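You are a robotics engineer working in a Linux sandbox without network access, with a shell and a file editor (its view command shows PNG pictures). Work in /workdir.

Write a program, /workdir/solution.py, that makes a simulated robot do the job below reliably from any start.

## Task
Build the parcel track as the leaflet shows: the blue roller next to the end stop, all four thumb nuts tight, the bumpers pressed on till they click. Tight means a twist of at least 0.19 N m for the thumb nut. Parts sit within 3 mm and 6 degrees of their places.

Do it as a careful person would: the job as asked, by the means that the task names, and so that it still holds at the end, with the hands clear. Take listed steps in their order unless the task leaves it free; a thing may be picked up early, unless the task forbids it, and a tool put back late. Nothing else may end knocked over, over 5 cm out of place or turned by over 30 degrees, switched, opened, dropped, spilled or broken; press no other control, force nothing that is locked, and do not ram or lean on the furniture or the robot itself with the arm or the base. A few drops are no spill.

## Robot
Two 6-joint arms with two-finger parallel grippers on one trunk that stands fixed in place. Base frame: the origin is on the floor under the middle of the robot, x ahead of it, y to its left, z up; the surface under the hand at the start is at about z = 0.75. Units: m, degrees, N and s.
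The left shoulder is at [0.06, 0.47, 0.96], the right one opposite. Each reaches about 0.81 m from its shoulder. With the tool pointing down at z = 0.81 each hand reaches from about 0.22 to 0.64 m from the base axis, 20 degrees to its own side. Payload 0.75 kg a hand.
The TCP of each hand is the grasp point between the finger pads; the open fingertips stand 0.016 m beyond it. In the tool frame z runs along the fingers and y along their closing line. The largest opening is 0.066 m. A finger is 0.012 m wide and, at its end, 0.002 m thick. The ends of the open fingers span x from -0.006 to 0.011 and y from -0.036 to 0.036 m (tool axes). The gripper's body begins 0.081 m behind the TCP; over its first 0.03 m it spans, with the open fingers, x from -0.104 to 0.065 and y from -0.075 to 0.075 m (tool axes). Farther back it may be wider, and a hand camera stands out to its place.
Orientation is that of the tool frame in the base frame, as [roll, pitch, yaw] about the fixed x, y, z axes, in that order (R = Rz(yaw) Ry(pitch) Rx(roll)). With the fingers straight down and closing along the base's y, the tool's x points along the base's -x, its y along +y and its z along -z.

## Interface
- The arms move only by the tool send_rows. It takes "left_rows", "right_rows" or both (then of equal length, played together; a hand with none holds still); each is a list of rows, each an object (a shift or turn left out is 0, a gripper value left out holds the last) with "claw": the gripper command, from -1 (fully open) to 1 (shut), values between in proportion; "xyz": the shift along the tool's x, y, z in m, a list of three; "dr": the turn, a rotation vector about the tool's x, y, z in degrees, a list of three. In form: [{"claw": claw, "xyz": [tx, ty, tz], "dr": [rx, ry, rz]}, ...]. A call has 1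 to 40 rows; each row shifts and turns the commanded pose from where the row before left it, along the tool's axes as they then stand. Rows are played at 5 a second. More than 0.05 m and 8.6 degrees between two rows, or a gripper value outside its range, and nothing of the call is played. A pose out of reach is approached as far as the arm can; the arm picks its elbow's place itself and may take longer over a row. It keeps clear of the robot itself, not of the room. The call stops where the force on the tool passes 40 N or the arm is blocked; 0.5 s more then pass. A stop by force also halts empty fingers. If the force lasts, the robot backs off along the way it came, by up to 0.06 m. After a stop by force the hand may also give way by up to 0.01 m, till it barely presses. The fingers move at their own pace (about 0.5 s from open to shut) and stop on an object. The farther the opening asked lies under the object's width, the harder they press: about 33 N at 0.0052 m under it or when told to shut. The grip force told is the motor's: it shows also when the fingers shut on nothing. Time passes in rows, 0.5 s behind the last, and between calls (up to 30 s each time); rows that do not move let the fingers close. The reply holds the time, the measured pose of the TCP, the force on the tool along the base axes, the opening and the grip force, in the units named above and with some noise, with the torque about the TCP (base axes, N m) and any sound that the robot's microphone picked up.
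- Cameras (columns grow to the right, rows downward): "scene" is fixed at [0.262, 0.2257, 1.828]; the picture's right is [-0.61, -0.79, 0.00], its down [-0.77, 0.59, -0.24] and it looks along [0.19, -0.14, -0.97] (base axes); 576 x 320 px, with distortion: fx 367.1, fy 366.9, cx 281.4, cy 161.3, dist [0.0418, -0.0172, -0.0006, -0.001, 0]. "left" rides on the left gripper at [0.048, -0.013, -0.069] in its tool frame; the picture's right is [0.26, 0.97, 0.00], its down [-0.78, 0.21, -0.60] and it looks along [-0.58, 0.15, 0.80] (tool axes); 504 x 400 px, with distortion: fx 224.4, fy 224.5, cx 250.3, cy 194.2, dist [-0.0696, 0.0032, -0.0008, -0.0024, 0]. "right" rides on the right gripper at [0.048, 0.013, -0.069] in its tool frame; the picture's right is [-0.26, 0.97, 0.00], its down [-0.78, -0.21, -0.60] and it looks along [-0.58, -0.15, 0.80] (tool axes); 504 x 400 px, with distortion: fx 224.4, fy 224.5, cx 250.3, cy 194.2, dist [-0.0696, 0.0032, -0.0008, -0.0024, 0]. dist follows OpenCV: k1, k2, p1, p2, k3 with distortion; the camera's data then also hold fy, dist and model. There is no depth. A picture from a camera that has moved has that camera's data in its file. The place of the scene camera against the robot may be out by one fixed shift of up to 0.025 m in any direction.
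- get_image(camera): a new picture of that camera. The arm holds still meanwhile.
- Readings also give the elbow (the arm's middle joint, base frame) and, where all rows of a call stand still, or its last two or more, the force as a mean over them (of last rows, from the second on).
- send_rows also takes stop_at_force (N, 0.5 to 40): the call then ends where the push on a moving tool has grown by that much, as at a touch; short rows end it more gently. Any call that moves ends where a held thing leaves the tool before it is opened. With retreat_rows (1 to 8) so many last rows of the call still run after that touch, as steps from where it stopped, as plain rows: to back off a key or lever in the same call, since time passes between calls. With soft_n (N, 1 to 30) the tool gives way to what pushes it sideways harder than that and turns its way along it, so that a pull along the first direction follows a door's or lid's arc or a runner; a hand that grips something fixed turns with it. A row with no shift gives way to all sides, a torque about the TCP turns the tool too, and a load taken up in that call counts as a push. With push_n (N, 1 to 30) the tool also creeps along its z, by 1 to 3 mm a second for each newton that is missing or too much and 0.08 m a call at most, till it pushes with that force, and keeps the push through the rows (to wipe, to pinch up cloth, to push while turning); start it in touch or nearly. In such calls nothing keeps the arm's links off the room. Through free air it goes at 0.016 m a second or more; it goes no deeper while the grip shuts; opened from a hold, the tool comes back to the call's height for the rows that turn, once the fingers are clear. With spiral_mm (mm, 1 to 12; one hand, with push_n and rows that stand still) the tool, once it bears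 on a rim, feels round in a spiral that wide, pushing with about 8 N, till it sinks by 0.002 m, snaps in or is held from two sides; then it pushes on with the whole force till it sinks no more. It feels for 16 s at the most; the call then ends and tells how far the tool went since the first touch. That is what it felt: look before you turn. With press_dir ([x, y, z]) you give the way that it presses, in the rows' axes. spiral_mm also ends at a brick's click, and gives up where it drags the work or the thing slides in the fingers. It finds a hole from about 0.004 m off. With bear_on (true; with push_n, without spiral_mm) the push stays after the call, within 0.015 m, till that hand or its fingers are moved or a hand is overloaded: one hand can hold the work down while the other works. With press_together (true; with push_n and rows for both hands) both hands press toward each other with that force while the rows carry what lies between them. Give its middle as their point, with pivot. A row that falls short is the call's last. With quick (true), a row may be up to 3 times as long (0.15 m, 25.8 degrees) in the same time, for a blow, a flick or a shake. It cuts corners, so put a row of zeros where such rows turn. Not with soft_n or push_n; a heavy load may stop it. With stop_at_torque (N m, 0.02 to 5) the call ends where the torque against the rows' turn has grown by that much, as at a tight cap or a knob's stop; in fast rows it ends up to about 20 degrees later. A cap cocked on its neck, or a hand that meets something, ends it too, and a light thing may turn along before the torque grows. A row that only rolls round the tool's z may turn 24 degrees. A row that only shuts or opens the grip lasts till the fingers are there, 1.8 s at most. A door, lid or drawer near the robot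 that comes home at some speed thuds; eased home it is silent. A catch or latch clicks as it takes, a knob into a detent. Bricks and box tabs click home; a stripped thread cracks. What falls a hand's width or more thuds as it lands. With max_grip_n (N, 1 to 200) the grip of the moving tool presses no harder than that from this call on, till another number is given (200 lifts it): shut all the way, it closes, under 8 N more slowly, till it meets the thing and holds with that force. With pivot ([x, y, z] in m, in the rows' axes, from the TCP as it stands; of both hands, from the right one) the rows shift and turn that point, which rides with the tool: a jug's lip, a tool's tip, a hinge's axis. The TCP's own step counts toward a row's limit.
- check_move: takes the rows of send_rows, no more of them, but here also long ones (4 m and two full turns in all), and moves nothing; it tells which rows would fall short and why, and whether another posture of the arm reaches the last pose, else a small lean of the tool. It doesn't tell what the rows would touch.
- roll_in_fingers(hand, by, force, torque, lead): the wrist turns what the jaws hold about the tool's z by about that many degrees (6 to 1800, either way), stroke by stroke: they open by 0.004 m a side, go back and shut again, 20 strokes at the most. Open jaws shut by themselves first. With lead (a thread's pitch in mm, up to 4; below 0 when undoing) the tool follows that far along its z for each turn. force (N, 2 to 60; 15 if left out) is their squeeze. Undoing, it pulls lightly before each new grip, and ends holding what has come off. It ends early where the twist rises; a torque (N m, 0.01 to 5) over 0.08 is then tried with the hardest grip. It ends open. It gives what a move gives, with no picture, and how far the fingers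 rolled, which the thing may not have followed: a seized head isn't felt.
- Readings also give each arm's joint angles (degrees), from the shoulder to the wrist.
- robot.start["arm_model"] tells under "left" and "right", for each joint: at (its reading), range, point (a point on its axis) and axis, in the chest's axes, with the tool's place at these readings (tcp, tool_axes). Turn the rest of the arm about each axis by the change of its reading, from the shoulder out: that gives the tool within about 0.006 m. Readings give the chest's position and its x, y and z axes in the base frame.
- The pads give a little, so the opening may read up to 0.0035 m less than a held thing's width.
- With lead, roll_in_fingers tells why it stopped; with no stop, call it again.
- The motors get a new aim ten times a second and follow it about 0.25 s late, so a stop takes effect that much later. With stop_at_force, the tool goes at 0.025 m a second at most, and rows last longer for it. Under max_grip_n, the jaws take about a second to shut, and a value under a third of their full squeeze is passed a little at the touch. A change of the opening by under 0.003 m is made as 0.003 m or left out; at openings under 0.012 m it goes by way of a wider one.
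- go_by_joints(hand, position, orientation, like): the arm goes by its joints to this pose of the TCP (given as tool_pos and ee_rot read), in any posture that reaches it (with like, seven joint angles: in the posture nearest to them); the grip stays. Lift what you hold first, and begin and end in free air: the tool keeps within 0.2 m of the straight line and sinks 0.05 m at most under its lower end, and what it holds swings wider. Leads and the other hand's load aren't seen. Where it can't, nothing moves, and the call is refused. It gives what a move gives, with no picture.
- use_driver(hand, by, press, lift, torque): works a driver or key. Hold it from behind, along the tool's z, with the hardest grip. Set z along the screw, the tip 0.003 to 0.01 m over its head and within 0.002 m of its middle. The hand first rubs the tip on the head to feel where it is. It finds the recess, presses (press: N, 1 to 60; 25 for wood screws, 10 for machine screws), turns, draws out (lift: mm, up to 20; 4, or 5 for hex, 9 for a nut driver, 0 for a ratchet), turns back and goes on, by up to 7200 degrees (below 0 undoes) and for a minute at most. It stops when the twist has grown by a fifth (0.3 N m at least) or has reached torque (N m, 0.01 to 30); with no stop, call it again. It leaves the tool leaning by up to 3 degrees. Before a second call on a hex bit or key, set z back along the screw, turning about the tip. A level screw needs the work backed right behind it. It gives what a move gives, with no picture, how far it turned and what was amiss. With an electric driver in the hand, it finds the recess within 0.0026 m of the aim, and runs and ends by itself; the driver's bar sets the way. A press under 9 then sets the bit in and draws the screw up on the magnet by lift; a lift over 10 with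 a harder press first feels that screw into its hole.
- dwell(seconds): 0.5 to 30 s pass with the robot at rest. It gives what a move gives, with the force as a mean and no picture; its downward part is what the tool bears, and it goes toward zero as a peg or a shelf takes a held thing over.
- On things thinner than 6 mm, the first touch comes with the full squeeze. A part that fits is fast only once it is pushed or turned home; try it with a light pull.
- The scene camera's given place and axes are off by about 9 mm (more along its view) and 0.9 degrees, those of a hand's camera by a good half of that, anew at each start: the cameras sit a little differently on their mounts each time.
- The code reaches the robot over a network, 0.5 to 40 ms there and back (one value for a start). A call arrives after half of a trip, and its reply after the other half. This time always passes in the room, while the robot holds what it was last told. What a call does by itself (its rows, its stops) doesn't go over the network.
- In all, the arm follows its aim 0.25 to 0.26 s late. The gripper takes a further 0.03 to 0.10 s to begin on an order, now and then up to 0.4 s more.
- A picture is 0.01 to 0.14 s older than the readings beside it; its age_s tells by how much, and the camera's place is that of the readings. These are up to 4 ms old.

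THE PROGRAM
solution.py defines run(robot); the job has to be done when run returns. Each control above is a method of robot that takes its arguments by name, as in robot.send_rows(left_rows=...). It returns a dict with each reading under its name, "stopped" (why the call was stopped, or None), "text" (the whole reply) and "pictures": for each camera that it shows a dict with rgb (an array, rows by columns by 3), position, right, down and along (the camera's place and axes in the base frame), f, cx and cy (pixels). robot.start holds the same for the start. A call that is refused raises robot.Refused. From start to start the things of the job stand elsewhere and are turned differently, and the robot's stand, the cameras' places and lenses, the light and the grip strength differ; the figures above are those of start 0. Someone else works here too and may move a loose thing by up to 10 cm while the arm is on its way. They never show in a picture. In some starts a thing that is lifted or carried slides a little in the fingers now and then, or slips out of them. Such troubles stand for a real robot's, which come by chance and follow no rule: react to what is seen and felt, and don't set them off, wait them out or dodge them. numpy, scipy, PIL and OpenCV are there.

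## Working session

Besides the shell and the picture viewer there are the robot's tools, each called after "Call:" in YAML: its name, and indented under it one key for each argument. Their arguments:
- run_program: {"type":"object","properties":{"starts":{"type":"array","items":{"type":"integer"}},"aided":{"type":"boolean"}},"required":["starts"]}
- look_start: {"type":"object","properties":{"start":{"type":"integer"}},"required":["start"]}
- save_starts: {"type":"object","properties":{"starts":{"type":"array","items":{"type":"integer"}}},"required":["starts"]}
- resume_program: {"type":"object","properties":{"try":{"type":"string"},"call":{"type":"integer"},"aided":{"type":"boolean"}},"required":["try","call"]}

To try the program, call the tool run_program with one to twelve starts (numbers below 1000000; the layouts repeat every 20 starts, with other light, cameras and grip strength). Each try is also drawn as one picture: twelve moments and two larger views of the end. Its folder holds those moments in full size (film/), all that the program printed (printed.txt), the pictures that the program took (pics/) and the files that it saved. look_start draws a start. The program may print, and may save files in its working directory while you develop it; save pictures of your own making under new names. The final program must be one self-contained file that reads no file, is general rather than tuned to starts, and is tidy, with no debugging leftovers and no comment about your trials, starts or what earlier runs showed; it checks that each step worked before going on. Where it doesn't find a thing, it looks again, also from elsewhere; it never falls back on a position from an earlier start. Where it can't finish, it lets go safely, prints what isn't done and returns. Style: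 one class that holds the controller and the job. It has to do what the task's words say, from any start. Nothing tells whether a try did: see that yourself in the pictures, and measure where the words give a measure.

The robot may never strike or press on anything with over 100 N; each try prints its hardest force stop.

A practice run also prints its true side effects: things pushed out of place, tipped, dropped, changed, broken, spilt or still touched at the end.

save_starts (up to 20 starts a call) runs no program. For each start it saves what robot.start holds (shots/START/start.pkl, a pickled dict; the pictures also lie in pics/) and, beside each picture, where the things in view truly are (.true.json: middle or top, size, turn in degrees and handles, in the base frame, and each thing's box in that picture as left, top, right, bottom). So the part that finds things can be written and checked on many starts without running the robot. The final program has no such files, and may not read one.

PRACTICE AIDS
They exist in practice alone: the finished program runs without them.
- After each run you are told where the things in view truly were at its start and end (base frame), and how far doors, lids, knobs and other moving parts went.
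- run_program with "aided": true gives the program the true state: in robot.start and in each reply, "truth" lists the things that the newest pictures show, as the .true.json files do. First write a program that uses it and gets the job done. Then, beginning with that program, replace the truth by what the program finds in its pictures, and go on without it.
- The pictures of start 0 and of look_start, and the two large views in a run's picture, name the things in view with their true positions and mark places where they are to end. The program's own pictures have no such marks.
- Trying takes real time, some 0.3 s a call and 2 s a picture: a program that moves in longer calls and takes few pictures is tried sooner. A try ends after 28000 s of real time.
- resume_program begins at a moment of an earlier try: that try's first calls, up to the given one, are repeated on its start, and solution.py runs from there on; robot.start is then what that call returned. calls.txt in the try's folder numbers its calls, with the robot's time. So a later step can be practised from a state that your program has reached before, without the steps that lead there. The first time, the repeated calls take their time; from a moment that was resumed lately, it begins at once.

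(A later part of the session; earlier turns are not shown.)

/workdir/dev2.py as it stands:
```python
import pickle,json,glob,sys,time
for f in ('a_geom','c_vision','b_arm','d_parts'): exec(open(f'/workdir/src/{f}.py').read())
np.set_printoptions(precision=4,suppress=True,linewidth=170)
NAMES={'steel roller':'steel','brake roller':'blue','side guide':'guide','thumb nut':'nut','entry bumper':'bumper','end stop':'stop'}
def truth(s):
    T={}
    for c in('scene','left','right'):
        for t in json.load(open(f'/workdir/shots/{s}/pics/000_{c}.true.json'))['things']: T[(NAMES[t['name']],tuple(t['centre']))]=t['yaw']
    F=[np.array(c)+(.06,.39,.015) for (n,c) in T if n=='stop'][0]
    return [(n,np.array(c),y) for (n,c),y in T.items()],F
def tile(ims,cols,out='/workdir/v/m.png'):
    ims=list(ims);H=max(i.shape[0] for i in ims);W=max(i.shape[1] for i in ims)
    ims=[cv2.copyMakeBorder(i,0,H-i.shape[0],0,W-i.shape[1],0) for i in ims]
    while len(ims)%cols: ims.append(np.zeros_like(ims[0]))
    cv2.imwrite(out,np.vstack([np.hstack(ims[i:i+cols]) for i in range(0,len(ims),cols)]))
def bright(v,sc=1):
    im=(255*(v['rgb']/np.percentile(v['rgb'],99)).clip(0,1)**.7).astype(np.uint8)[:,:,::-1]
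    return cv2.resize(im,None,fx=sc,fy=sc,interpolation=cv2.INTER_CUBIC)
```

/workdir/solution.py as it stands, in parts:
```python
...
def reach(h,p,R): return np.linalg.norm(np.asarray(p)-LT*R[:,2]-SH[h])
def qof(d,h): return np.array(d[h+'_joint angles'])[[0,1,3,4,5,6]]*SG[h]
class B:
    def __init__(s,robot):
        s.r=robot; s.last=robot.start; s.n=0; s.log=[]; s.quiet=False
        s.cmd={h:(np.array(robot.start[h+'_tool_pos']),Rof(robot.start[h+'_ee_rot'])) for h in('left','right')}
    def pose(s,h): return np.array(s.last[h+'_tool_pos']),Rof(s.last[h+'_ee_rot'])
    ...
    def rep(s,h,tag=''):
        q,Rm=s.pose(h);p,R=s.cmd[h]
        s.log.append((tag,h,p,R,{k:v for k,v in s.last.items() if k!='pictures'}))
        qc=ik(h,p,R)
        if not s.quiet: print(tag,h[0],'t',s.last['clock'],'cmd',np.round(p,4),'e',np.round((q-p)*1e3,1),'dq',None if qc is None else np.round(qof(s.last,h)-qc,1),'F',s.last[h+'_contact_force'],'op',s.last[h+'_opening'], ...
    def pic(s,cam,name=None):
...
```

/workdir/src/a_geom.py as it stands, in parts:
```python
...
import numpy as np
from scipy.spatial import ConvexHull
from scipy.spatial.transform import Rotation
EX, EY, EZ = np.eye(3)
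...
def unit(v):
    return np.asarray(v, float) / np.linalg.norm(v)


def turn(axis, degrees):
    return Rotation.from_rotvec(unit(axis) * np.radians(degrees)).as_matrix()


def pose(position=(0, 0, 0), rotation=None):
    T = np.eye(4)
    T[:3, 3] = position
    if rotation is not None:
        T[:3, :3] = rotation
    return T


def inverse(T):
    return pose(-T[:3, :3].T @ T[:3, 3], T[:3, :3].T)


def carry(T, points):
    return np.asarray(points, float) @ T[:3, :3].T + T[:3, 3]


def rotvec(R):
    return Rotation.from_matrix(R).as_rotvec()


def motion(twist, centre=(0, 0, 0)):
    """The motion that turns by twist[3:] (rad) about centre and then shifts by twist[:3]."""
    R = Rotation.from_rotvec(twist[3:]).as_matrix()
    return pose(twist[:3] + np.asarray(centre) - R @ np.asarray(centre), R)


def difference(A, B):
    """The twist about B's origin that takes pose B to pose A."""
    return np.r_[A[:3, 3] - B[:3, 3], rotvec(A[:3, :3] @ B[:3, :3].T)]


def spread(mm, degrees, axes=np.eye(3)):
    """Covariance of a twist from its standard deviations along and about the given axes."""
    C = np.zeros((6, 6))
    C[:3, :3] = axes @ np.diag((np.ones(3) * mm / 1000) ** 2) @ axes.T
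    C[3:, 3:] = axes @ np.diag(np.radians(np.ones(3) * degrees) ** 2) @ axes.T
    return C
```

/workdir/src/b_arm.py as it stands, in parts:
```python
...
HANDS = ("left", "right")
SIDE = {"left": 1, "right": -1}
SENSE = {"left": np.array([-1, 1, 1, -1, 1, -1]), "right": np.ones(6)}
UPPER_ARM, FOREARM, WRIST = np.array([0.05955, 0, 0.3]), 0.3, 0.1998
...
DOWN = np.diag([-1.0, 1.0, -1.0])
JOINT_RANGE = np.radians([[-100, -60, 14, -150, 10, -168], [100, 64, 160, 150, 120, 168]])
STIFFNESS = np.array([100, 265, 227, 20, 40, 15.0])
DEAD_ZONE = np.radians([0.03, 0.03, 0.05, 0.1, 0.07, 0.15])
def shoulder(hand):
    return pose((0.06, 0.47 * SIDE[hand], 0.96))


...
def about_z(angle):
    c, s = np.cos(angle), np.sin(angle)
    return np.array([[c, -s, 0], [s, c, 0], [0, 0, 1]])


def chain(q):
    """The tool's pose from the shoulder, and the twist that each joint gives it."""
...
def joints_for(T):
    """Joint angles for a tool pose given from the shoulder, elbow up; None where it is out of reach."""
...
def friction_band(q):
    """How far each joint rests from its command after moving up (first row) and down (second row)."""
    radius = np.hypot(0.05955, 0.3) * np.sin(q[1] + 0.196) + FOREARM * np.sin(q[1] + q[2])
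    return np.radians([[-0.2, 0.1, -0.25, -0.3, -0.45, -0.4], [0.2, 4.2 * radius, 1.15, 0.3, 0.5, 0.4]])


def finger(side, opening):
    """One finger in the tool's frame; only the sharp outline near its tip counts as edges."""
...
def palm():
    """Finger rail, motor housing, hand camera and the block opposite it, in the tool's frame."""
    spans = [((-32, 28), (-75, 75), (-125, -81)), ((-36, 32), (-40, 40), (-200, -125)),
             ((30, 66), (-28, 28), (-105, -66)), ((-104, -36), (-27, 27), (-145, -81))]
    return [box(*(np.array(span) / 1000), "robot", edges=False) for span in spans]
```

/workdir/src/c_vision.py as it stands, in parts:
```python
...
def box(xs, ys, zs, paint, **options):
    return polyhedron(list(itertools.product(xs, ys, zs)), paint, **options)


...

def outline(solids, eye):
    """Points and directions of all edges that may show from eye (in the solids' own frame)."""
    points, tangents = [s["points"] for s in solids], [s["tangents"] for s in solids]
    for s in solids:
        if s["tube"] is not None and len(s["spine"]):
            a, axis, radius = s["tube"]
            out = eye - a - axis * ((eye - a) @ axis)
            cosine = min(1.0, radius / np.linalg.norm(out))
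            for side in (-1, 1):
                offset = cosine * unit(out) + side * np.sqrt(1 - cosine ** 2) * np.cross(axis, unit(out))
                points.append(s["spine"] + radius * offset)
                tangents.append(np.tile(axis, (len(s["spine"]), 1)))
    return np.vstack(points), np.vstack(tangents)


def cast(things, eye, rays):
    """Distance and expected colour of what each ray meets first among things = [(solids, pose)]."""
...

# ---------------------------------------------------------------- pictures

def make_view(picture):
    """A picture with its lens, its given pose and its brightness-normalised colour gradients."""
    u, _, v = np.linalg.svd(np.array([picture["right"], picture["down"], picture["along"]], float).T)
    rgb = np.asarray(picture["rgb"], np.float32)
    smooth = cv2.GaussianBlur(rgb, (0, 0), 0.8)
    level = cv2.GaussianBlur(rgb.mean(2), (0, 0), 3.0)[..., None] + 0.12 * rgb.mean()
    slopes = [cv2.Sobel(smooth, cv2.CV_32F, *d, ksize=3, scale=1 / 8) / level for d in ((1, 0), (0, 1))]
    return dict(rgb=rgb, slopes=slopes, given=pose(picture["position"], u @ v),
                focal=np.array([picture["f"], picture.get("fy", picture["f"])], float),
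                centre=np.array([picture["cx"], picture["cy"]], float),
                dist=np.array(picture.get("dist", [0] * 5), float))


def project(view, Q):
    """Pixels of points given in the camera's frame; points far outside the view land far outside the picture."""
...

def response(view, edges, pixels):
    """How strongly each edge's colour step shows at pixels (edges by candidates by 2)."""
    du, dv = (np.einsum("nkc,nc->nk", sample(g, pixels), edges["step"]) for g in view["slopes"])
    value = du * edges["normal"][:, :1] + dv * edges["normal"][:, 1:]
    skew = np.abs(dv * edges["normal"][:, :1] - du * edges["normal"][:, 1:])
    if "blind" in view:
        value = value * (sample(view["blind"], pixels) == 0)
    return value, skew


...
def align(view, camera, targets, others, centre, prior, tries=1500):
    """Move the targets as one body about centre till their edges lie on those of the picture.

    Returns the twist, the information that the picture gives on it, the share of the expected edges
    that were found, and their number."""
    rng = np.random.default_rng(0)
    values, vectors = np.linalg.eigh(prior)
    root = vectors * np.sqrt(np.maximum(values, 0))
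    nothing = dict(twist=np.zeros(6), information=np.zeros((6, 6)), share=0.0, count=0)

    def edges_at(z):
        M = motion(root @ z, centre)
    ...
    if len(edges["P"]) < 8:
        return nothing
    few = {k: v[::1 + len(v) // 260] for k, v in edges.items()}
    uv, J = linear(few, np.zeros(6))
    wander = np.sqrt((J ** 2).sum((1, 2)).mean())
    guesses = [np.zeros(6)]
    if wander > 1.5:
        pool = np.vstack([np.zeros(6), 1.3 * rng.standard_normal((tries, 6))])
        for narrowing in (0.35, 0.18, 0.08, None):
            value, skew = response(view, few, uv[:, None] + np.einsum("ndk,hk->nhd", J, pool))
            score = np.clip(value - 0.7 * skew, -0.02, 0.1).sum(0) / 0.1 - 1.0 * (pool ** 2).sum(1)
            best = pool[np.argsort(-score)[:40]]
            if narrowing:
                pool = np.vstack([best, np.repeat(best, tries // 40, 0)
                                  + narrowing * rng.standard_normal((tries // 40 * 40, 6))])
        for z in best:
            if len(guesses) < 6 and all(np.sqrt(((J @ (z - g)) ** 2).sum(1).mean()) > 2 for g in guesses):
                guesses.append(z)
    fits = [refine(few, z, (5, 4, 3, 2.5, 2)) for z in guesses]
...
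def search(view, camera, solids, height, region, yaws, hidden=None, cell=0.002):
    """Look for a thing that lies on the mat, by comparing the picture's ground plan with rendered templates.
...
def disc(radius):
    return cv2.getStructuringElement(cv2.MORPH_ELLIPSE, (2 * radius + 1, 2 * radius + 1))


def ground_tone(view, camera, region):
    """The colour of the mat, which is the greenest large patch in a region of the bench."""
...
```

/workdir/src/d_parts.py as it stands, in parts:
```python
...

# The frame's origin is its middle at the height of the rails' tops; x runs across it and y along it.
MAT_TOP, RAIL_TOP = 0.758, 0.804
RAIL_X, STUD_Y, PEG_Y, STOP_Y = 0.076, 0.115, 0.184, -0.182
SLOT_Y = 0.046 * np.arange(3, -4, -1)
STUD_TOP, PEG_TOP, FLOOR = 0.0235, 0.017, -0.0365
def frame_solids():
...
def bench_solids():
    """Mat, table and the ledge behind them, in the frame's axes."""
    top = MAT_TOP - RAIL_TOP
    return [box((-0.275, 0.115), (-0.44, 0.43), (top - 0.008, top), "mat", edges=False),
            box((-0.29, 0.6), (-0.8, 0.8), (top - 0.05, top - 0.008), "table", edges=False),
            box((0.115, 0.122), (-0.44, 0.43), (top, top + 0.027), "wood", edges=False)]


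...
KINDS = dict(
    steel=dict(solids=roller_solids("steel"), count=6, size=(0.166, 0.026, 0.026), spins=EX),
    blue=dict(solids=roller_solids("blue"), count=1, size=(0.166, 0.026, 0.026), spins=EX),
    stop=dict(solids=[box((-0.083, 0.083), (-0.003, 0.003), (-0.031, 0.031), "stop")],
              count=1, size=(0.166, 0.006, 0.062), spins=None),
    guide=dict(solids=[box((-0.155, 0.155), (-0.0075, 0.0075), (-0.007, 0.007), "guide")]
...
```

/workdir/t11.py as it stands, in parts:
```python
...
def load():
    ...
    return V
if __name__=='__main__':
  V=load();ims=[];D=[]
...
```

```bash
cd /workdir && python3 - <<'E'
s=open('src/d_parts.py').read()
i=s.index('PAINT = ');j=s.index('# The frame\'s origin')
s=s[:i]+'''# Colours of each material's top and flank in a picture whose mat is as bright as given here.
PAINT = dict(mat=((100, 114, 110), (73, 76, 73)), table=((150, 142, 105), (100, 95, 70)),
             wood=((140, 110, 70), (95, 75, 48)), robot=((35, 35, 35), (30, 30, 30)),
             rail=((145, 153, 156), (65, 72, 73)), floor=((69, 75, 78), (32, 37, 36)),
             steel=((185, 190, 190), (135, 140, 140)), peg=((130, 136, 134), (93, 97, 95)),
             black=((35, 38, 38), (35, 38, 38)), blue=((63, 107, 175), (38, 62, 100)),
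             guide=((200, 170, 60), (125, 105, 35)), hole=((60, 50, 15), (60, 50, 15)),
             nut=((47, 49, 51), (25, 29, 28)), bore=((11, 12, 13), (11, 12, 13)),
             bumper=((204, 104, 47), (126, 64, 28)), stop=((170, 66, 57), (115, 42, 35)))

'''+s[j:]
s+='''def variants(kind, step=1.0):
    """Turns that leave a part looking the same and that a grasp may make use of."""
    if kind in ("nut", "bumper"):
        return [pose(rotation=turn(EZ, a)) for a in np.arange(0, 360, 10 * step)]
    rolls = np.arange(-36, 37, 4 * step) if kind in ("steel", "blue") else [0]
    return [pose(rotation=turn(EZ, a) @ turn(EX, b)) for a in (0, 180) for b in rolls]


def grasp(kind, lean, offset=0.0, roll=0.0):
    """The tool's pose on a part: leaning along it, offset from its middle and rolled about its length."""
    height, depth, lowest = dict(steel=(0, 0.007, -0.008), blue=(0, 0.007, -0.008), stop=(0.021, 0.008, 0.011),
                                 guide=(0, 0.005, -0.0045), nut=(0.003, 0.007, -0.005),
                                 bumper=(0.002, 0.008, -0.006))[kind]
    if roll:
        depth, lowest = 0.008, -1
    R = turn(EY, -lean) @ DOWN
    T = pose((offset, 0, height) - R @ (0.0025, 0, 0.016 - depth), R)
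    T[2, 3] += max(0, lowest - carry(T, [(-0.0022, 0, 0.016), (0.0071, 0, 0.016)])[:, 2].min())
    return pose(rotation=turn(EX, roll)) @ T


def level(T, kind):
    """The pose of a part that lies flat, with the heading and place that T has."""
    heading = np.arctan2(T[1, 0], T[0, 0]) if kind not in ("nut", "bumper") else 0.0
    return pose(T[:3, 3], about_z(heading))


'''
open('src/d_parts.py','w').write(s)
s=open('src/a_geom.py').read()
s=s.replace('from scipy.spatial import ConvexHull','from scipy.linalg import block_diag\nfrom scipy.spatial import ConvexHull')
s=s.replace('def spread(','''def lever(arm):
    """Maps a twist about one point to the same twist about a point that lies arm away."""
    L = np.eye(6)
    L[:3, 3:] = np.cross(np.eye(3), arm).T
    return L


def raised(T, height):
    return pose((0, 0, height)) @ T


def spread(''')
open('src/a_geom.py','w').write(s)
s=open('src/c_vision.py').read()
s=s.replace('''def outline(solids, eye):''','''def skin(solids, step):
    """Points all over the surfaces of some solids."""
    points = []
    for s in solids:
        for a, b, c in s["hull"][ConvexHull(s["hull"]).simplices]:
            n = int(max(np.linalg.norm(b - a), np.linalg.norm(c - a)) / step) + 2
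            u, v = (w.reshape(-1, 1) for w in np.meshgrid(*[np.linspace(0, 1, n)] * 2))
            points.append(a + u * (b - a + v * (c - b)))
    points = np.vstack(points)
    points = points[np.unique(np.round(points / step), axis=0, return_index=True)[1]]
    return np.vstack([points] + [s["hull"] for s in solids])


def outline(solids, eye):''')
s=s.replace('''    smooth = cv2.GaussianBlur(rgb, (0, 0), 0.8)
    level = cv2.GaussianBlur(rgb.mean(2), (0, 0), 3.0)[..., None] + 0.12 * rgb.mean()
    slopes = [cv2.Sobel(smooth, cv2.CV_32F, *d, ksize=3, scale=1 / 8) / level for d in ((1, 0), (0, 1))]
    return dict(rgb=rgb, slopes=slopes, given''','''    light = cv2.GaussianBlur(rgb.mean(2), (0, 0), 3.0)[..., None] + 0.12 * rgb.mean()
    fine, coarse = ([cv2.Sobel(cv2.GaussianBlur(rgb, (0, 0), blur), cv2.CV_32F, *d, ksize=3, scale=gain / 8) / light
                     for d in ((1, 0), (0, 1))] for blur, gain in ((0.8, 1), (3.0, 1.5)))
    return dict(rgb=rgb, fine=fine, coarse=coarse, given''')
s=s.replace('def response(view, edges, pixels):','def response(view, edges, pixels, scale="fine"):').replace('for g in view["slopes"])','for g in view[scale])')
s=s.replace('''        for narrowing in (0.35, 0.18, 0.08, None):
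            value, skew = response(view, few, uv[:, None] + np.einsum("ndk,hk->nhd", J, pool))
''','''        for reach, narrowing in ((1, 0.35), (0.35, 0.18), (0.18, 0.08), (0.08, 0.04), (0, None)):
            if narrowing and reach * wander < 1:
                continue
            value, skew = response(view, few, uv[:, None] + np.einsum("ndk,hk->nhd", J, pool),
                                   "coarse" if reach * wander > 4 else "fine")
''')
open('src/c_vision.py','w').write(s)
E
cat > src/e_core.py <<'E'
# ---------------------------------------------------------------- controller and job

SLACK = np.radians([0.1, 0.15, 0.2, 0.35, 0.3, 0.35])
CELL, MARGINS = 0.0015, (0.0015, 0.003, 0.006, 0.012)
MAP_CORNER, MAP_SHAPE = np.array([0.0, -0.75]), (680, 1000)


class ParcelTrack:
    """Builds the parcel track.

    One Kalman filter holds the errors of both arms and of all cameras together with the poses of the frame and
    the parts; every picture is matched against the parts' edges and refines it. The arms are driven joint by
    joint with their friction allowed for. A step that fails raises RuntimeError."""

    def __init__(self, robot):
        self.robot = robot
        self.bodies, self.cov = {}, np.zeros((0, 0))
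        self.q, self.aim, self.opening, self.claw, self.mount = {}, {}, {}, {}, {}
        self.bias = {hand: np.zeros((2, 6)) for hand in HANDS}
        self.held = dict.fromkeys(HANDS)
        self.heard = ""
        self.bench = bench_solids()
        self.finger_skin, self.palm_skin = skin(finger(1, 0), 0.0035), skin(palm(), 0.008)
        self.read(robot.start)
        for hand in HANDS:
            given = make_view(robot.start["pictures"][hand])["given"]
            self.mount[hand] = inverse(self.reading(robot.start, hand)) @ given
            self.add(hand + " base", None, shoulder(hand), spread(2, 0.3))
            self.add(hand, hand + " base", None, np.diag(np.r_[np.radians([2.0] * 6), SLACK] ** 2), offset=np.zeros(12))
            self.add(hand + " camera", hand, self.mount[hand], spread(4.5, 0.4))
            self.claw[hand] = -1.0
        self.add("scene camera", None, make_view(robot.start["pictures"]["scene"])["given"], spread(12, 0.8))

    # ------------------------------------------------------------ where things are

    def add(self, name, parent, T, cov, **more):
        span = slice(len(self.cov), len(self.cov) + len(cov))
        self.cov = block_diag(self.cov, cov)
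        self.bodies[name] = dict(parent=parent, pose=T, span=span, **more)

    def put(self, name, parent, T, mm, degrees, axes=np.eye(3)):
        """Forget what was known of a part; it is now at T on parent, give or take so much along the axes."""
        body, P = self.bodies[name], self.where(parent)
        cov = spread(mm, degrees, P[:3, :3].T @ axes)
        spins = KINDS[body["kind"]]["spins"]
        if spins is not None:
            axis = P[:3, :3].T @ T[:3, :3] @ spins
            keep = block_diag(np.eye(3), np.eye(3) - np.outer(axis, axis))
            cov = keep @ cov @ keep
        self.cov[body["span"]] = self.cov[:, body["span"]] = 0
        self.cov[body["span"], body["span"]] = cov
        body.update(parent=parent, pose=inverse(P) @ T)

    def locate(self, name):
        """A body's pose in the room, and how the filter's errors move it."""
        if name is None:
            return np.eye(4), np.zeros((6, len(self.cov)))
        body = self.bodies[name]
        P, G = self.locate(body["parent"])
        local, own = body["pose"], np.eye(6)
        if name in HANDS:
            local, J = chain(self.q[name] + self.offset(name))
            own = np.hstack([J, J])
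        T = P @ local
        G = lever(T[:3, 3] - P[:3, 3]) @ G
        G[:, body["span"]] += block_diag(P[:3, :3], P[:3, :3]) @ own
        return T, G

    def where(self, name):
        return self.locate(name)[0]

    def offset(self, hand):
        return self.bodies[hand]["offset"].reshape(2, 6).sum(0)

    def tool_at(self, hand, q):
        return self.bodies[hand + " base"]["pose"] @ chain(q + self.offset(hand))[0]

    def solve(self, hand, T):
        """The joint readings at which the tool truly is at T, or None."""
        q = joints_for(inverse(self.bodies[hand + " base"]["pose"]) @ T)
        if q is not None:
            q = q - self.offset(hand)
            if (q > JOINT_RANGE[0]).all() and (q < JOINT_RANGE[1]).all():
                return q

    def parts(self, *kinds):
        return [name for name, body in self.bodies.items()
                if body.get("kind") in (kinds or KINDS) and not body.get("lost")]

    def things(self, without=()):
        names = [name for name in ["frame"] * ("frame" in self.bodies) + self.parts() if name not in without]
        return [(self.bodies[name]["solids"], self.where(name)) for name in names]

    def gripper(self, hand):
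        return finger(1, self.opening[hand]) + finger(-1, self.opening[hand]) + palm()

    # ------------------------------------------------------------ seeing

    def picture(self, eye):
        """A new picture, with a mask over what the grippers hide."""
        view = make_view(self.robot.get_image(camera=eye)["pictures"][eye])
        if eye in HANDS:
            self.follow(eye, self.q[eye], view["given"] @ inverse(self.mount[eye]))
        view.update(name=eye + " camera", robot=np.zeros(view["rgb"].shape[:2], np.uint8),
                    grippers=[(self.gripper(hand), self.where(hand)) for hand in HANDS])
        to_camera = inverse(self.where(view["name"]))
        for solids, T in view["grippers"]:
            for solid in solids:
                corners = carry(to_camera @ T, solid["hull"])
                if (corners[:, 2] > 0.004).all() or len(solid["hull"]) > 8:
                    pixels = project(view, corners[corners[:, 2] > 0.004])
                    if len(pixels) > 2:
                        cv2.fillConvexPoly(view["robot"], cv2.convexHull(np.clip(pixels, -9000, 9000).astype(np.int32)), 1)
        view["robot"] = cv2.dilate(view["robot"], disc(4))
        return view

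    def measure(self, view, name, least=0.5, widen=1.0, solids=None, others=None):
        """Match a body's edges in a picture and let the filter learn from it; tells the share that matched."""
        (camera, Gc), (T, Gt) = self.locate(view["name"]), self.locate(name)
        H = Gt - lever(T[:3, 3] - camera[:3, 3]) @ Gc
        prior = H @ self.cov @ H.T + spread(0.15, 0.05)
        view.pop("blind", None)
        if others is None:
            others = self.things([name]) + [(self.bench, self.where("frame"))] + view["grippers"]
            if self.bodies[name]["parent"] not in HANDS:
                view["blind"] = view["robot"]
        fit = align(view, camera, [(solids or self.bodies[name]["solids"], T)], others, T[:3, 3], prior * widen ** 2)
        view["fit"] = fit
        if fit["share"] < least or fit["count"] < 14:
            return 0.0
        if widen > 1:
            for span in {self.bodies[name]["span"].start: self.bodies[name]["span"]}.values():
                if name != "frame":
                    self.cov[span, span] *= widen ** 2
            prior = H @ self.cov @ H.T + spread(0.15, 0.05)
        gain = self.cov @ H.T @ np.linalg.inv(prior)
        after = np.linalg.inv(np.linalg.inv(prior) + fit["information"])
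        self.cov -= gain @ (prior - after) @ gain.T
        self.cov = (self.cov + self.cov.T) / 2
        change = gain @ fit["twist"]
        for body in self.bodies.values():
            if "offset" in body:
                body["offset"] += change[body["span"]]
            else:
                body["pose"] = motion(change[body["span"]], body["pose"][:3, 3]) @ body["pose"]
        return fit["share"]

    def look(self, eye, *names):
        """Take a picture and measure the frame and the named parts in it; tells whether all these parts showed."""
        view = self.picture(eye)
        self.measure(view, "frame", least=0.4)
        return all([self.measure(view, name) or self.measure(view, name, widen=3) for name in names])

    # ------------------------------------------------------------ moving

    @staticmethod
    def reading(reply, hand):
        return pose(reply[hand + "_tool_pos"],
                    Rotation.from_euler("xyz", reply[hand + "_ee_rot"], degrees=True).as_matrix())

    def follow(self, hand, q, T):
        """Take over joint readings, sharpened by the finer reading T of the tool's pose."""
        tool, J = chain(q)
        weight = np.array([1 / 0.00012] * 3 + [1 / 0.0007] * 3)
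        miss = difference(inverse(shoulder(hand)) @ T, tool)
        q = q + np.linalg.lstsq(np.vstack([J * weight[:, None], np.eye(6) / 0.0007]),
                                np.r_[miss * weight, np.zeros(6)], rcond=None)[0]
        if hand in self.bodies:
            body = self.bodies[hand]
            slack = slice(body["span"].start + 6, body["span"].stop)
            fade = np.exp(-np.linalg.norm(q - self.q[hand]) / np.radians(40))
            body["offset"][6:] *= fade
            self.cov[slack] *= fade
            self.cov[:, slack] *= fade
            self.cov[slack, slack] += (1 - fade ** 2) * np.diag(SLACK ** 2)
        self.q[hand] = q

    def read(self, reply):
        for hand in HANDS:
            q = np.radians(np.delete(reply[hand + "_joint angles"], 2)) * SENSE[hand]
            self.follow(hand, q, self.reading(reply, hand))
            self.opening[hand] = reply[hand + "_opening"]
        self.last = reply
        self.heard += reply["text"].lower()

    def band(self, hand, q):
        return friction_band(q) + self.bias[hand]

    def jump(self, hand, q):
        """Go by joints, which also tells anew what the arm is commanded to."""
        aim = q - self.band(hand, q).mean(0)
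        T = shoulder(hand) @ chain(aim)[0]
        self.read(self.robot.go_by_joints(
            hand=hand, position=T[:3, 3].tolist(), like=np.insert(np.degrees(aim) * SENSE[hand], 2, 0).tolist(),
            orientation=Rotation.from_matrix(T[:3, :3]).as_euler("xyz", degrees=True).tolist()))
        self.aim[hand] = aim

    def send(self, hand, aims, claws=None, **options):
        """Play joint commands as rows, one or more for each."""
        rows, reached = [], []
        aim, T = self.aim[hand], chain(self.aim[hand])[0]
        for goal, claw in zip(aims, claws or [None] * len(aims)):
            whole = difference(chain(goal)[0], T)
            n = int(max(np.linalg.norm(whole[:3]) / 0.044, np.linalg.norm(whole[3:]) / 0.14)) + 1
            for aim in np.linspace(aim, goal, n + 1)[1:]:
                before, T = T, chain(aim)[0]
                step = inverse(before) @ T
                self.claw[hand] = self.claw[hand] if claw is None else claw
                rows.append(dict(xyz=step[:3, 3].tolist(), dr=np.degrees(rotvec(step[:3, :3])).tolist(),
                                 claw=float(self.claw[hand])))
                reached.append(aim)
        for first in range(0, len(rows), 40):
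            self.read(self.robot.send_rows(**{hand + "_rows": rows[first:first + 40]}, **options))
            self.aim[hand] = reached[:first + 40][-1]
            if self.last["stopped"]:
                why = self.last["stopped"]
                self.jump(hand, self.q[hand])
                raise RuntimeError(f"the {hand} arm was stopped: {why}")

    def lead(self, hand, path, start=None, aim=None):
        """Commands that drag the joints along a path against their friction, and the way each moved last."""
        at = self.q[hand] if start is None else start
        aim, way, aims = self.aim[hand] if aim is None else aim, np.zeros(6), []
        for q in path:
            moves = np.abs(q - at) > DEAD_ZONE
            turned = np.where(moves, np.sign(q - at), way)
            low, high = self.band(hand, q)
            lag = np.where(turned > 0, low, high)
            ready = np.where(turned != way, at - lag, aim)
            if len(path) > 1 and not aims and np.abs(ready - aim).max() > 0.004:
                aims.append(ready)
            at, way = np.where(moves, q, at), turned
            aim = np.where(way != 0, at - lag, aim)
            aims.append(aim)
        return aims, way

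    def drive(self, hand, path, free=True, claw=None):
        """Follow a path of joint readings; in free air, learn the friction from where the joints end."""
        aims, way = self.lead(hand, path)
        self.send(hand, aims + aims[-1:], [claw] * (len(aims) + 1))
        if free:
            miss = (self.q[hand] - path[-1]) * (way != 0)
            self.bias[hand] += miss * np.where(way > 0, [[0.85], [0.25]], [[0.25], [0.85]])
            self.bias[hand] = np.clip(self.bias[hand], -0.02, 0.02)

    def line(self, hand, A, B, step):
        """Joint readings along the straight way from pose A to pose B."""
        twist = difference(B, A)
        n = int(max(np.linalg.norm(twist[:3]), 0.2 * np.linalg.norm(twist[3:])) / step) + 1
        path = [self.solve(hand, motion(twist * s, A[:3, 3]) @ A) for s in np.arange(1, n + 1) / n]
        if path[-1] is None:
            raise RuntimeError(f"the {hand} arm cannot reach there")
        return [q for q in path if q is not None]

    def glide(self, hand, T, step=0.008, free=True, claw=None):
        self.drive(hand, self.line(hand, self.where(hand), T, step), free, claw)

    def miss(self, hand, T, span=0.06):
        twist = difference(T, self.where(hand))
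        return np.linalg.norm(twist * (1, 1, 0.4, span, span, span))

    def settle(self, hand, T, tolerance=0.0006, span=0.06, tries=4):
        """Correct the tool's pose till it is at T; span is how far from the tool that matters."""
        for _ in range(tries):
            if self.miss(hand, T, span) < tolerance:
                return True
            self.glide(hand, T, 0.005)
        return self.miss(hand, T, span) < tolerance

    def pressing(self, hand, q, force, torque=(0, 0, 0)):
        """The command with which an arm that is blocked at q bears on its work with a force."""
        give = chain(q)[1].T @ np.r_[force, torque] / STIFFNESS
        low, high = self.band(hand, q)
        return q - (low + high) / 2 + (high - low) / 2 * np.clip(give / 0.003, -1, 1) + give

    def press(self, hand, T, newtons, rows=4):
        q = self.line(hand, T, T, 1)[0]
        aims = list(np.linspace(self.aim[hand], self.pressing(hand, q, -newtons * EZ), rows + 1)[1:])
        self.send(hand, aims + aims[-1:])

    def relax(self, hand):
        """Stop bearing on anything, without moving."""
        self.send(hand, [self.pressing(hand, self.q[hand], np.zeros(3))] * 2)

    def jaws(self, hand, opening, **options):
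        claw = float(np.clip(1 - opening / 0.033, -1, 1))
        self.send(hand, [self.aim[hand]] * 3, [claw] * 3, **options)

    # ------------------------------------------------------------ keeping clear

    def relief(self, without=()):
        """Height maps of all that stands on the bench, grown by each of the margins."""
        without = [*without, *self.held.values()]
        behind = MAP_CORNER[0] + CELL * np.arange(MAP_SHAPE[0]) - self.where("frame")[0, 3]
        profile = np.interp(behind, [0.112, 0.113, 0.15, 0.155, 0.19, 0.3], [0, 0.028, 0.028, 0.11, 0.13, 0.4])
        heights = np.repeat(MAT_TOP + profile[:, None], MAP_SHAPE[1], 1).astype(np.float32)
        for solids, T in self.things(without):
            for solid in solids:
                cells = (carry(T, solid["hull"])[:, :2] - MAP_CORNER) / CELL
                (i, j), (k, m) = np.clip([cells.min(0), cells.max(0) + 2], 0, MAP_SHAPE).astype(int)
                spots = np.moveaxis(np.mgrid[i:k, j:m], 0, -1).reshape(-1, 2) * CELL + MAP_CORNER
                eye = np.r_[T[:2, 3], 100.0]
                rays = np.c_[spots - eye[:2], np.full(len(spots), RAIL_TOP - 100)] / (100 - RAIL_TOP)
                tops = 100 - cast([([solid], T)], eye, rays)[0].reshape(k - i, m - j)
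                heights[i:k, j:m] = np.maximum(heights[i:k, j:m], tops)
        return np.stack([cv2.dilate(heights, disc(round(margin / CELL))) + margin for margin in MARGINS], -1)

    @staticmethod
    def intrusion(relief, points):
        """How deep the points reach into each margin."""
        i, j = np.clip(np.round((points[:, :2] - MAP_CORNER) / CELL).astype(int), 0, np.subtract(MAP_SHAPE, 1)).T
        return np.maximum(relief[i, j] - points[:, 2:], 0).max(0)

    def fingers_skin(self, opening):
        one = self.finger_skin + (0, opening / 2, 0)
        return np.vstack([one, one * (1, -1, 1)])

    def effort(self, hand, T, relief=None, opening=0.066):
        """How awkward a tool pose is: stretched arm, strained wrist, tight space. Infinite where it won't do."""
        q = self.solve(hand, T)
        if q is None:
            return np.inf
        bend, roll, pitch, twist = np.degrees(q[2:] + self.offset(hand)[2:]) - (11.2, 0, 0, 0)
        if bend < 19 or pitch < 16 or abs(twist) > 160 or abs(roll) > 135:
            return np.inf
        cost = (max(0, 45 - bend) / 18) ** 2 + (max(0, 40 - pitch) / 15) ** 2 + (twist / 140) ** 6 + (roll / 110) ** 4
        if relief is not None:
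            tips = self.intrusion(relief, carry(T, self.fingers_skin(opening)))
            body = self.intrusion(relief, carry(T, self.palm_skin))
            if tips[0] > 0.0005 or body[1] > 0:
                return np.inf
            cost += np.minimum(tips / 0.003, 1) @ (0, 2, 0.4, 0) + np.minimum(body / 0.005, 1) @ (0, 0, 3, 1)
        return cost

    def travel(self, hand, T, claw=None):
        """Take the tool to T over everything in between, no higher than need be."""
        goal = self.solve(hand, T)
        if goal is None:
            raise RuntimeError(f"the {hand} arm cannot reach there")
        start, relief, name = self.where(hand), self.relief(), self.held[hand]
        cloud = [self.fingers_skin(self.opening[hand])[::2], self.palm_skin]
        if name:
            cloud.append(carry(self.bodies[name]["pose"], skin(self.bodies[name]["solids"], 0.005)))
        elif claw is not None:
            cloud.append(self.fingers_skin(0.033 * (1 - claw))[::2])
        cloud = np.vstack(cloud)

        def above(A, height):
            A = raised(A, max(0, height - A[2, 3]))
            inward = unit((shoulder(hand)[:3, 3] - A[:3, 3] + WRIST * A[:3, 2]) * (1, 1, 0))
            for shift in np.arange(0, 0.1, 0.004):
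                q = self.solve(hand, pose(shift * inward) @ A)
                if q is not None:
                    return q

        def sweep(a, b):
            poses = [self.tool_at(hand, q) for q in np.linspace(a, b, 7)]
            size = sum(max(np.linalg.norm(d[:3]) / 0.03, np.linalg.norm(d[3:]) / 0.1)
                       for d in map(difference, poses[1:], poses))
            n = int(1.15 * size) + 2
            return [a + (b - a) * (s - np.sin(2 * np.pi * s) / 12) for s in np.arange(1, n + 1) / n]

        for height in min(start[2, 3], T[2, 3]) + np.arange(0, 0.3, 0.012):
            first, second = above(start, height), above(T, height)
            if first is None or second is None:
                continue
            depth = np.array([self.intrusion(relief, carry(self.tool_at(hand, q), cloud))
                              for q in np.linspace(first, second, 2 * len(sweep(first, second)) + 1)])
            short = np.abs(second - first).max() < 0.12
            if not depth[:, 2 if short else 3].any():
                corners = [self.q[hand], first, second, goal]
                legs = [sweep(a, b) for a, b in zip(corners, corners[1:]) if np.abs(b - a).max() > 0.002]
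                path = [q for leg in legs for q in leg + leg[-1:]] + [goal]
                return self.drive(hand, path, claw=claw)
        raise RuntimeError(f"the {hand} arm finds no free way")

    def home(self, hand):
        return pose((0.3, 0.56 * SIDE[hand], 0.95), turn(EZ, 15 * SIDE[hand]) @ DOWN)

    def park(self, hand):
        if np.linalg.norm(self.where(hand)[:3, 3] - self.home(hand)[:3, 3]) > 0.05:
            self.travel(hand, self.home(hand))

E
cat > src/f_job.py <<'E'
    # ------------------------------------------------------------ finding things

    def find_fingers(self, hand):
        """Find out how the hand camera sits against the fingers."""
        for attempt, opening in enumerate((0.066, 0.04, 0.066, 0.05, 0.066, 0.04)):
            if attempt in (2, 4):
                self.jump(hand, self.solve(hand, self.home(hand) @ pose(rotation=turn(EY, -12 * attempt))))
            self.jaws(hand, opening)
            view = self.picture(hand)
            backdrop = [([box((-9, 9), (-9, 9), (0.3, 0.4), "table", edges=False)], self.where(hand))]
            tips = [finger(side, self.opening[hand])[0] for side in (1, -1)]
            share = self.measure(view, hand, 0.75, solids=tips, others=backdrop)
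            if share and attempt % 2:
                return self.jaws(hand, 0.066)
        raise RuntimeError(f"the {hand} camera does not show its fingers")

    def gaze(self, hand, target, distance, heading, pitch):
        """The tool pose from which the hand camera looks at a point past the fingertips."""
        R = turn(EZ, heading) @ turn(EY, -pitch) @ DOWN
        return pose(target - R @ (self.mount[hand][:3, 3] + distance * unit((-0.3, 0, 1))), R)

    def scan(self, view, solids, height, region, yaws, cell=0.002):
        camera = self.where(view["name"])
        view.setdefault("ground", ground_tone(view, camera, ((0.3, 0.65), (-0.4, 0.4))))
        return search(view, camera, solids, height, region, yaws, view["robot"], cell)

    def find_frame(self):
        solids = frame_solids()
        self.add("frame", None, pose((0.55, 0, RAIL_TOP)), np.zeros((6, 6)), solids=solids)
        frame = self.bodies["frame"]
        for eye in ("scene", "left", "right", "scene"):
            if eye in HANDS:
                self.jump(eye, self.solve(eye, pose((0.33, 0.15 * SIDE[eye], 1.03), DOWN)))
            view = self.picture(eye)
            if eye in HANDS:
                self.jump(eye, self.solve(eye, self.home(eye)))
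                continue
            for _, T in self.scan(view, solids, RAIL_TOP, ((0.35, 0.75), (-0.25, 0.25)), range(-15, 16, 3), 0.004)[:3]:
                frame["pose"] = T
                self.cov[frame["span"], frame["span"]] = spread((15, 15, 0.2), (0.05, 0.05, 1.5))
                if self.measure(view, "frame", 0.4):
                    return view
        raise RuntimeError("the frame is nowhere to be seen")

    def spot(self, view, kinds=tuple(KINDS)):
        """Enter the parts of these kinds that show in a picture and that are not known yet."""
        F = self.where("frame")
        region = ((F[0, 3] - 0.29, F[0, 3] + 0.11), (F[1, 3] - 0.45, F[1, 3] + 0.44))
        for kind in sorted(kinds, key=["stop", "guide", "blue", "bumper", "nut", "steel"].index):
            shape = KINDS[kind]
            if len(self.parts(kind)) == shape["count"]:
                continue
            yaws = [0] if shape["spins"] is EZ else range(0, 180, 5 if kind == "guide" else 10)
            for score, T in self.scan(view, shape["solids"], MAT_TOP + shape["size"][2] / 2, region, yaws, 0.0025):
                spine = carry(T, np.outer(np.linspace(-0.4, 0.4, 9), EX) * shape["size"][0])
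                sizes = [(0.168, 0.4, 0)] + [KINDS[self.bodies[name]["kind"]]["size"] for name in self.parts()]
                taken = any((np.abs(carry(inverse(level(U, "frame")), spine)[:, :2])
                             < np.array(size[:2]) / 2 + 0.008).all(1).any()
                            for (_, U), size in zip(self.things(), sizes))
                if score > 0.5 and not taken and len(self.parts(kind)) < shape["count"]:
                    self.enter(kind, T)
                    self.measure(view, self.entered, 0.3)

    def enter(self, kind, T):
        name = next((name for name, body in self.bodies.items() if body.get("kind") == kind and body["lost"]),
                    f"{kind} {len(self.parts(kind)) + 1}")
        if name not in self.bodies:
            self.add(name, None, T, np.zeros((6, 6)), kind=kind, solids=KINDS[kind]["solids"])
        self.bodies[name].update(lost=False, seat=None)
        self.put(name, None, T, (7, 7, 0.3), (0.3, 0.3, 4))
        self.entered = name

    def learn_arm(self, hand):
        """Look at the frame from several sides, which tells the arm's errors."""
        F, side, seen = self.where("frame"), SIDE[hand], 0
        for x, y, distance, heading, pitch in ((-0.03, 0.03, 0.3, -15, 10), (-0.04, 0.08, 0.2, -55, 5),
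                                               (-0.02, 0.1, 0.18, 10, 35), (-0.04, 0.02, 0.17, -45, 40),
                                               (-0.06, 0.13, 0.16, -95, 25)):
            T = self.gaze(hand, carry(F, (x, side * y, 0)), distance, side * heading, pitch)
            while self.effort(hand, T) > 3 and T[0, 3] > 0.2:
                T = pose((-0.015, 0.008 * side, 0)) @ T
            if self.solve(hand, T) is not None:
                self.travel(hand, T)
                view = self.picture(hand)
                seen += bool(self.measure(view, "frame", 0.45))
        if seen < 2:
            raise RuntimeError(f"the {hand} camera cannot make out the frame")

    def prepare(self):
        for hand in HANDS:
            self.jump(hand, self.solve(hand, self.home(hand)))
        for hand in HANDS:
            self.find_fingers(hand)
        view = self.find_frame()
        for hand in HANDS[::-1]:
            self.learn_arm(hand)
            self.park(hand)
        self.spot(self.picture("scene"))

    # ------------------------------------------------------------ picking and placing

    def grasps(self, kind):
        """Grasps to choose from, each with what speaks against it."""
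        if kind in ("nut", "bumper"):
            return [(grasp(kind, lean), (lean / 35) ** 2) for lean in range(0, 56, 5)]
        offsets = dict(stop=(0, -0.025, -0.05), guide=(0, -0.03, -0.06)).get(kind, (0, -0.012, -0.024, -0.036))
        return [(grasp(kind, lean, offset), (lean / 35) ** 2 + (offset / 0.03) ** 2)
                for lean in range(0, 51, 10) for offset in offsets]

    def room(self, kind):
        """The opening with which the fingers come to a part and leave it."""
        return KINDS[kind]["size"][1] + (0.008 if kind in ("steel", "blue") else 0.012)

    def stance(self, hand, kind, T, G, relief, turns=None):
        """The least awkward way for a hand with grasp G to have a part at T: its effort, and the part's pose."""
        options = []
        for S in turns or variants(kind):
            cost = self.effort(hand, T @ S @ G) + (np.arccos(np.clip(S[2, 2], -1, 1)) / 0.4) ** 2
            if np.isfinite(cost) and self.solve(hand, T @ S @ raised(G, 0.035)) is not None:
                options.append((cost, T @ S))
        best = (np.inf, None)
        for cost, U in sorted(options, key=lambda option: option[0]):
            if cost < best[0]:
                cost += self.effort(hand, U @ G, relief, self.room(kind)) - self.effort(hand, U @ G)
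                best = min(best, (cost, U), key=lambda option: option[0])
        return best

    def plan(self, hand, name, goal, relief=None):
        """The best grasp to take a part from where it is to a goal: its effort, and the grasp on the part."""
        kind = self.bodies[name]["kind"]
        relief = self.relief([name]) if relief is None else relief
        here, best = level(self.where(name), kind), (np.inf, None, None)
        for G, cost in sorted(self.grasps(kind), key=lambda option: option[1]):
            if cost < best[0]:
                cost += self.stance(hand, kind, goal, G, relief)[0]
            if cost < best[0]:
                more, U = self.stance(hand, kind, here, G, relief)
                if cost + more < best[0]:
                    best = (cost + more, G, U)
        return best

    def holds(self, hand, width):
        return width - 0.0045 < self.opening[hand] < width + 0.003

    def pick(self, hand, name, goal):
        """Pick a part up in such a way that it can be brought to the goal."""
        body = self.bodies[name]
        kind = body["kind"]
        _, G, U = self.plan(hand, name, goal)
        if G is None:
            raise RuntimeError(f"the {hand} hand has no grasp on {name}")
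        body["pose"] = inverse(self.where(body["parent"])) @ U
        for _ in range(3):
            hover = self.where(name) @ raised(G, 0.035)
            self.travel(hand, hover, claw=-1)
            if not self.look(hand, name):
                raise RuntimeError(f"{name} is not where it was")
            if self.miss(hand, self.where(name) @ raised(G, 0.035)) < 0.012:
                break
        self.glide(hand, self.where(name) @ raised(G, 0.022), claw=1 - self.room(kind) / 0.033)
        self.settle(hand, self.where(name) @ raised(G, 0.022), 0.001)
        self.glide(hand, self.where(name) @ G, 0.005)
        self.settle(hand, self.where(name) @ G, 0.0008, tries=2)
        self.jaws(hand, 0)
        if not self.holds(hand, KINDS[kind]["size"][1]):
            self.jaws(hand, self.room(kind))
            self.glide(hand, self.where(name) @ raised(G, 0.035))
            raise RuntimeError(f"the grip on {name} failed")
        self.attach(hand, name)
        self.glide(hand, raised(self.where(hand), 0.03))

    def attach(self, hand, name):
        """The fingers have shut on a part, which centres it and squares it to them."""
        tool = self.where(hand)
        local = inverse(tool) @ self.where(name)
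        axis = EZ if KINDS[self.bodies[name]["kind"]]["spins"] is EZ else EX
        along = local[:3, :3] @ axis
        square = Rotation.align_vectors([along * (1, 0, 1)], [along])[0].as_matrix()
        local = pose(local[:3, 3] * (1, 0, 1), square @ local[:3, :3])
        self.put(name, hand, tool @ local, (1.2, 0.4, 1.2), (0.8, 2, 0.8), tool[:3, :3])
        self.held[hand] = name

    def release(self, hand, name, T, mm=(1.5, 1.5, 0.4), degrees=(0.5, 0.5, 1)):
        """Let go of a part that is to come to rest at T, and draw back."""
        kind = self.bodies[name]["kind"]
        up = self.where(name)[:3, 2]
        self.relax(hand)
        self.jaws(hand, self.room(kind))
        self.held[hand] = None
        self.put(name, "frame", T, mm, degrees)
        self.glide(hand, pose(0.035 * (up if up[2] > 0.7 else EZ)) @ self.where(hand), 0.006)

    def line_up(self, hand, name, seat, entry, tolerance):
        """Bring a held part just over its seat on the frame; returns the tool's pose for a height over the seat."""
        body = self.bodies[name]
        kind = body["kind"]
        U = self.stance(hand, kind, self.where("frame") @ seat, inverse(body["pose"]), self.relief())[1]
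        if U is None:
            raise RuntimeError(f"the {hand} hand cannot bring {name} to its place")
        turned = inverse(self.where("frame")) @ U

        def over(height):
            return self.where("frame") @ raised(turned, height) @ inverse(body["pose"])

        self.travel(hand, over(entry + 0.016))
        for _ in range(4):
            if not self.holds(hand, KINDS[kind]["size"][1]):
                raise RuntimeError(f"{name} has slipped out")
            self.look(hand, name)
            if self.miss(hand, over(entry + 0.004)) < tolerance:
                break
            self.settle(hand, over(entry + 0.004), 0.6 * tolerance)
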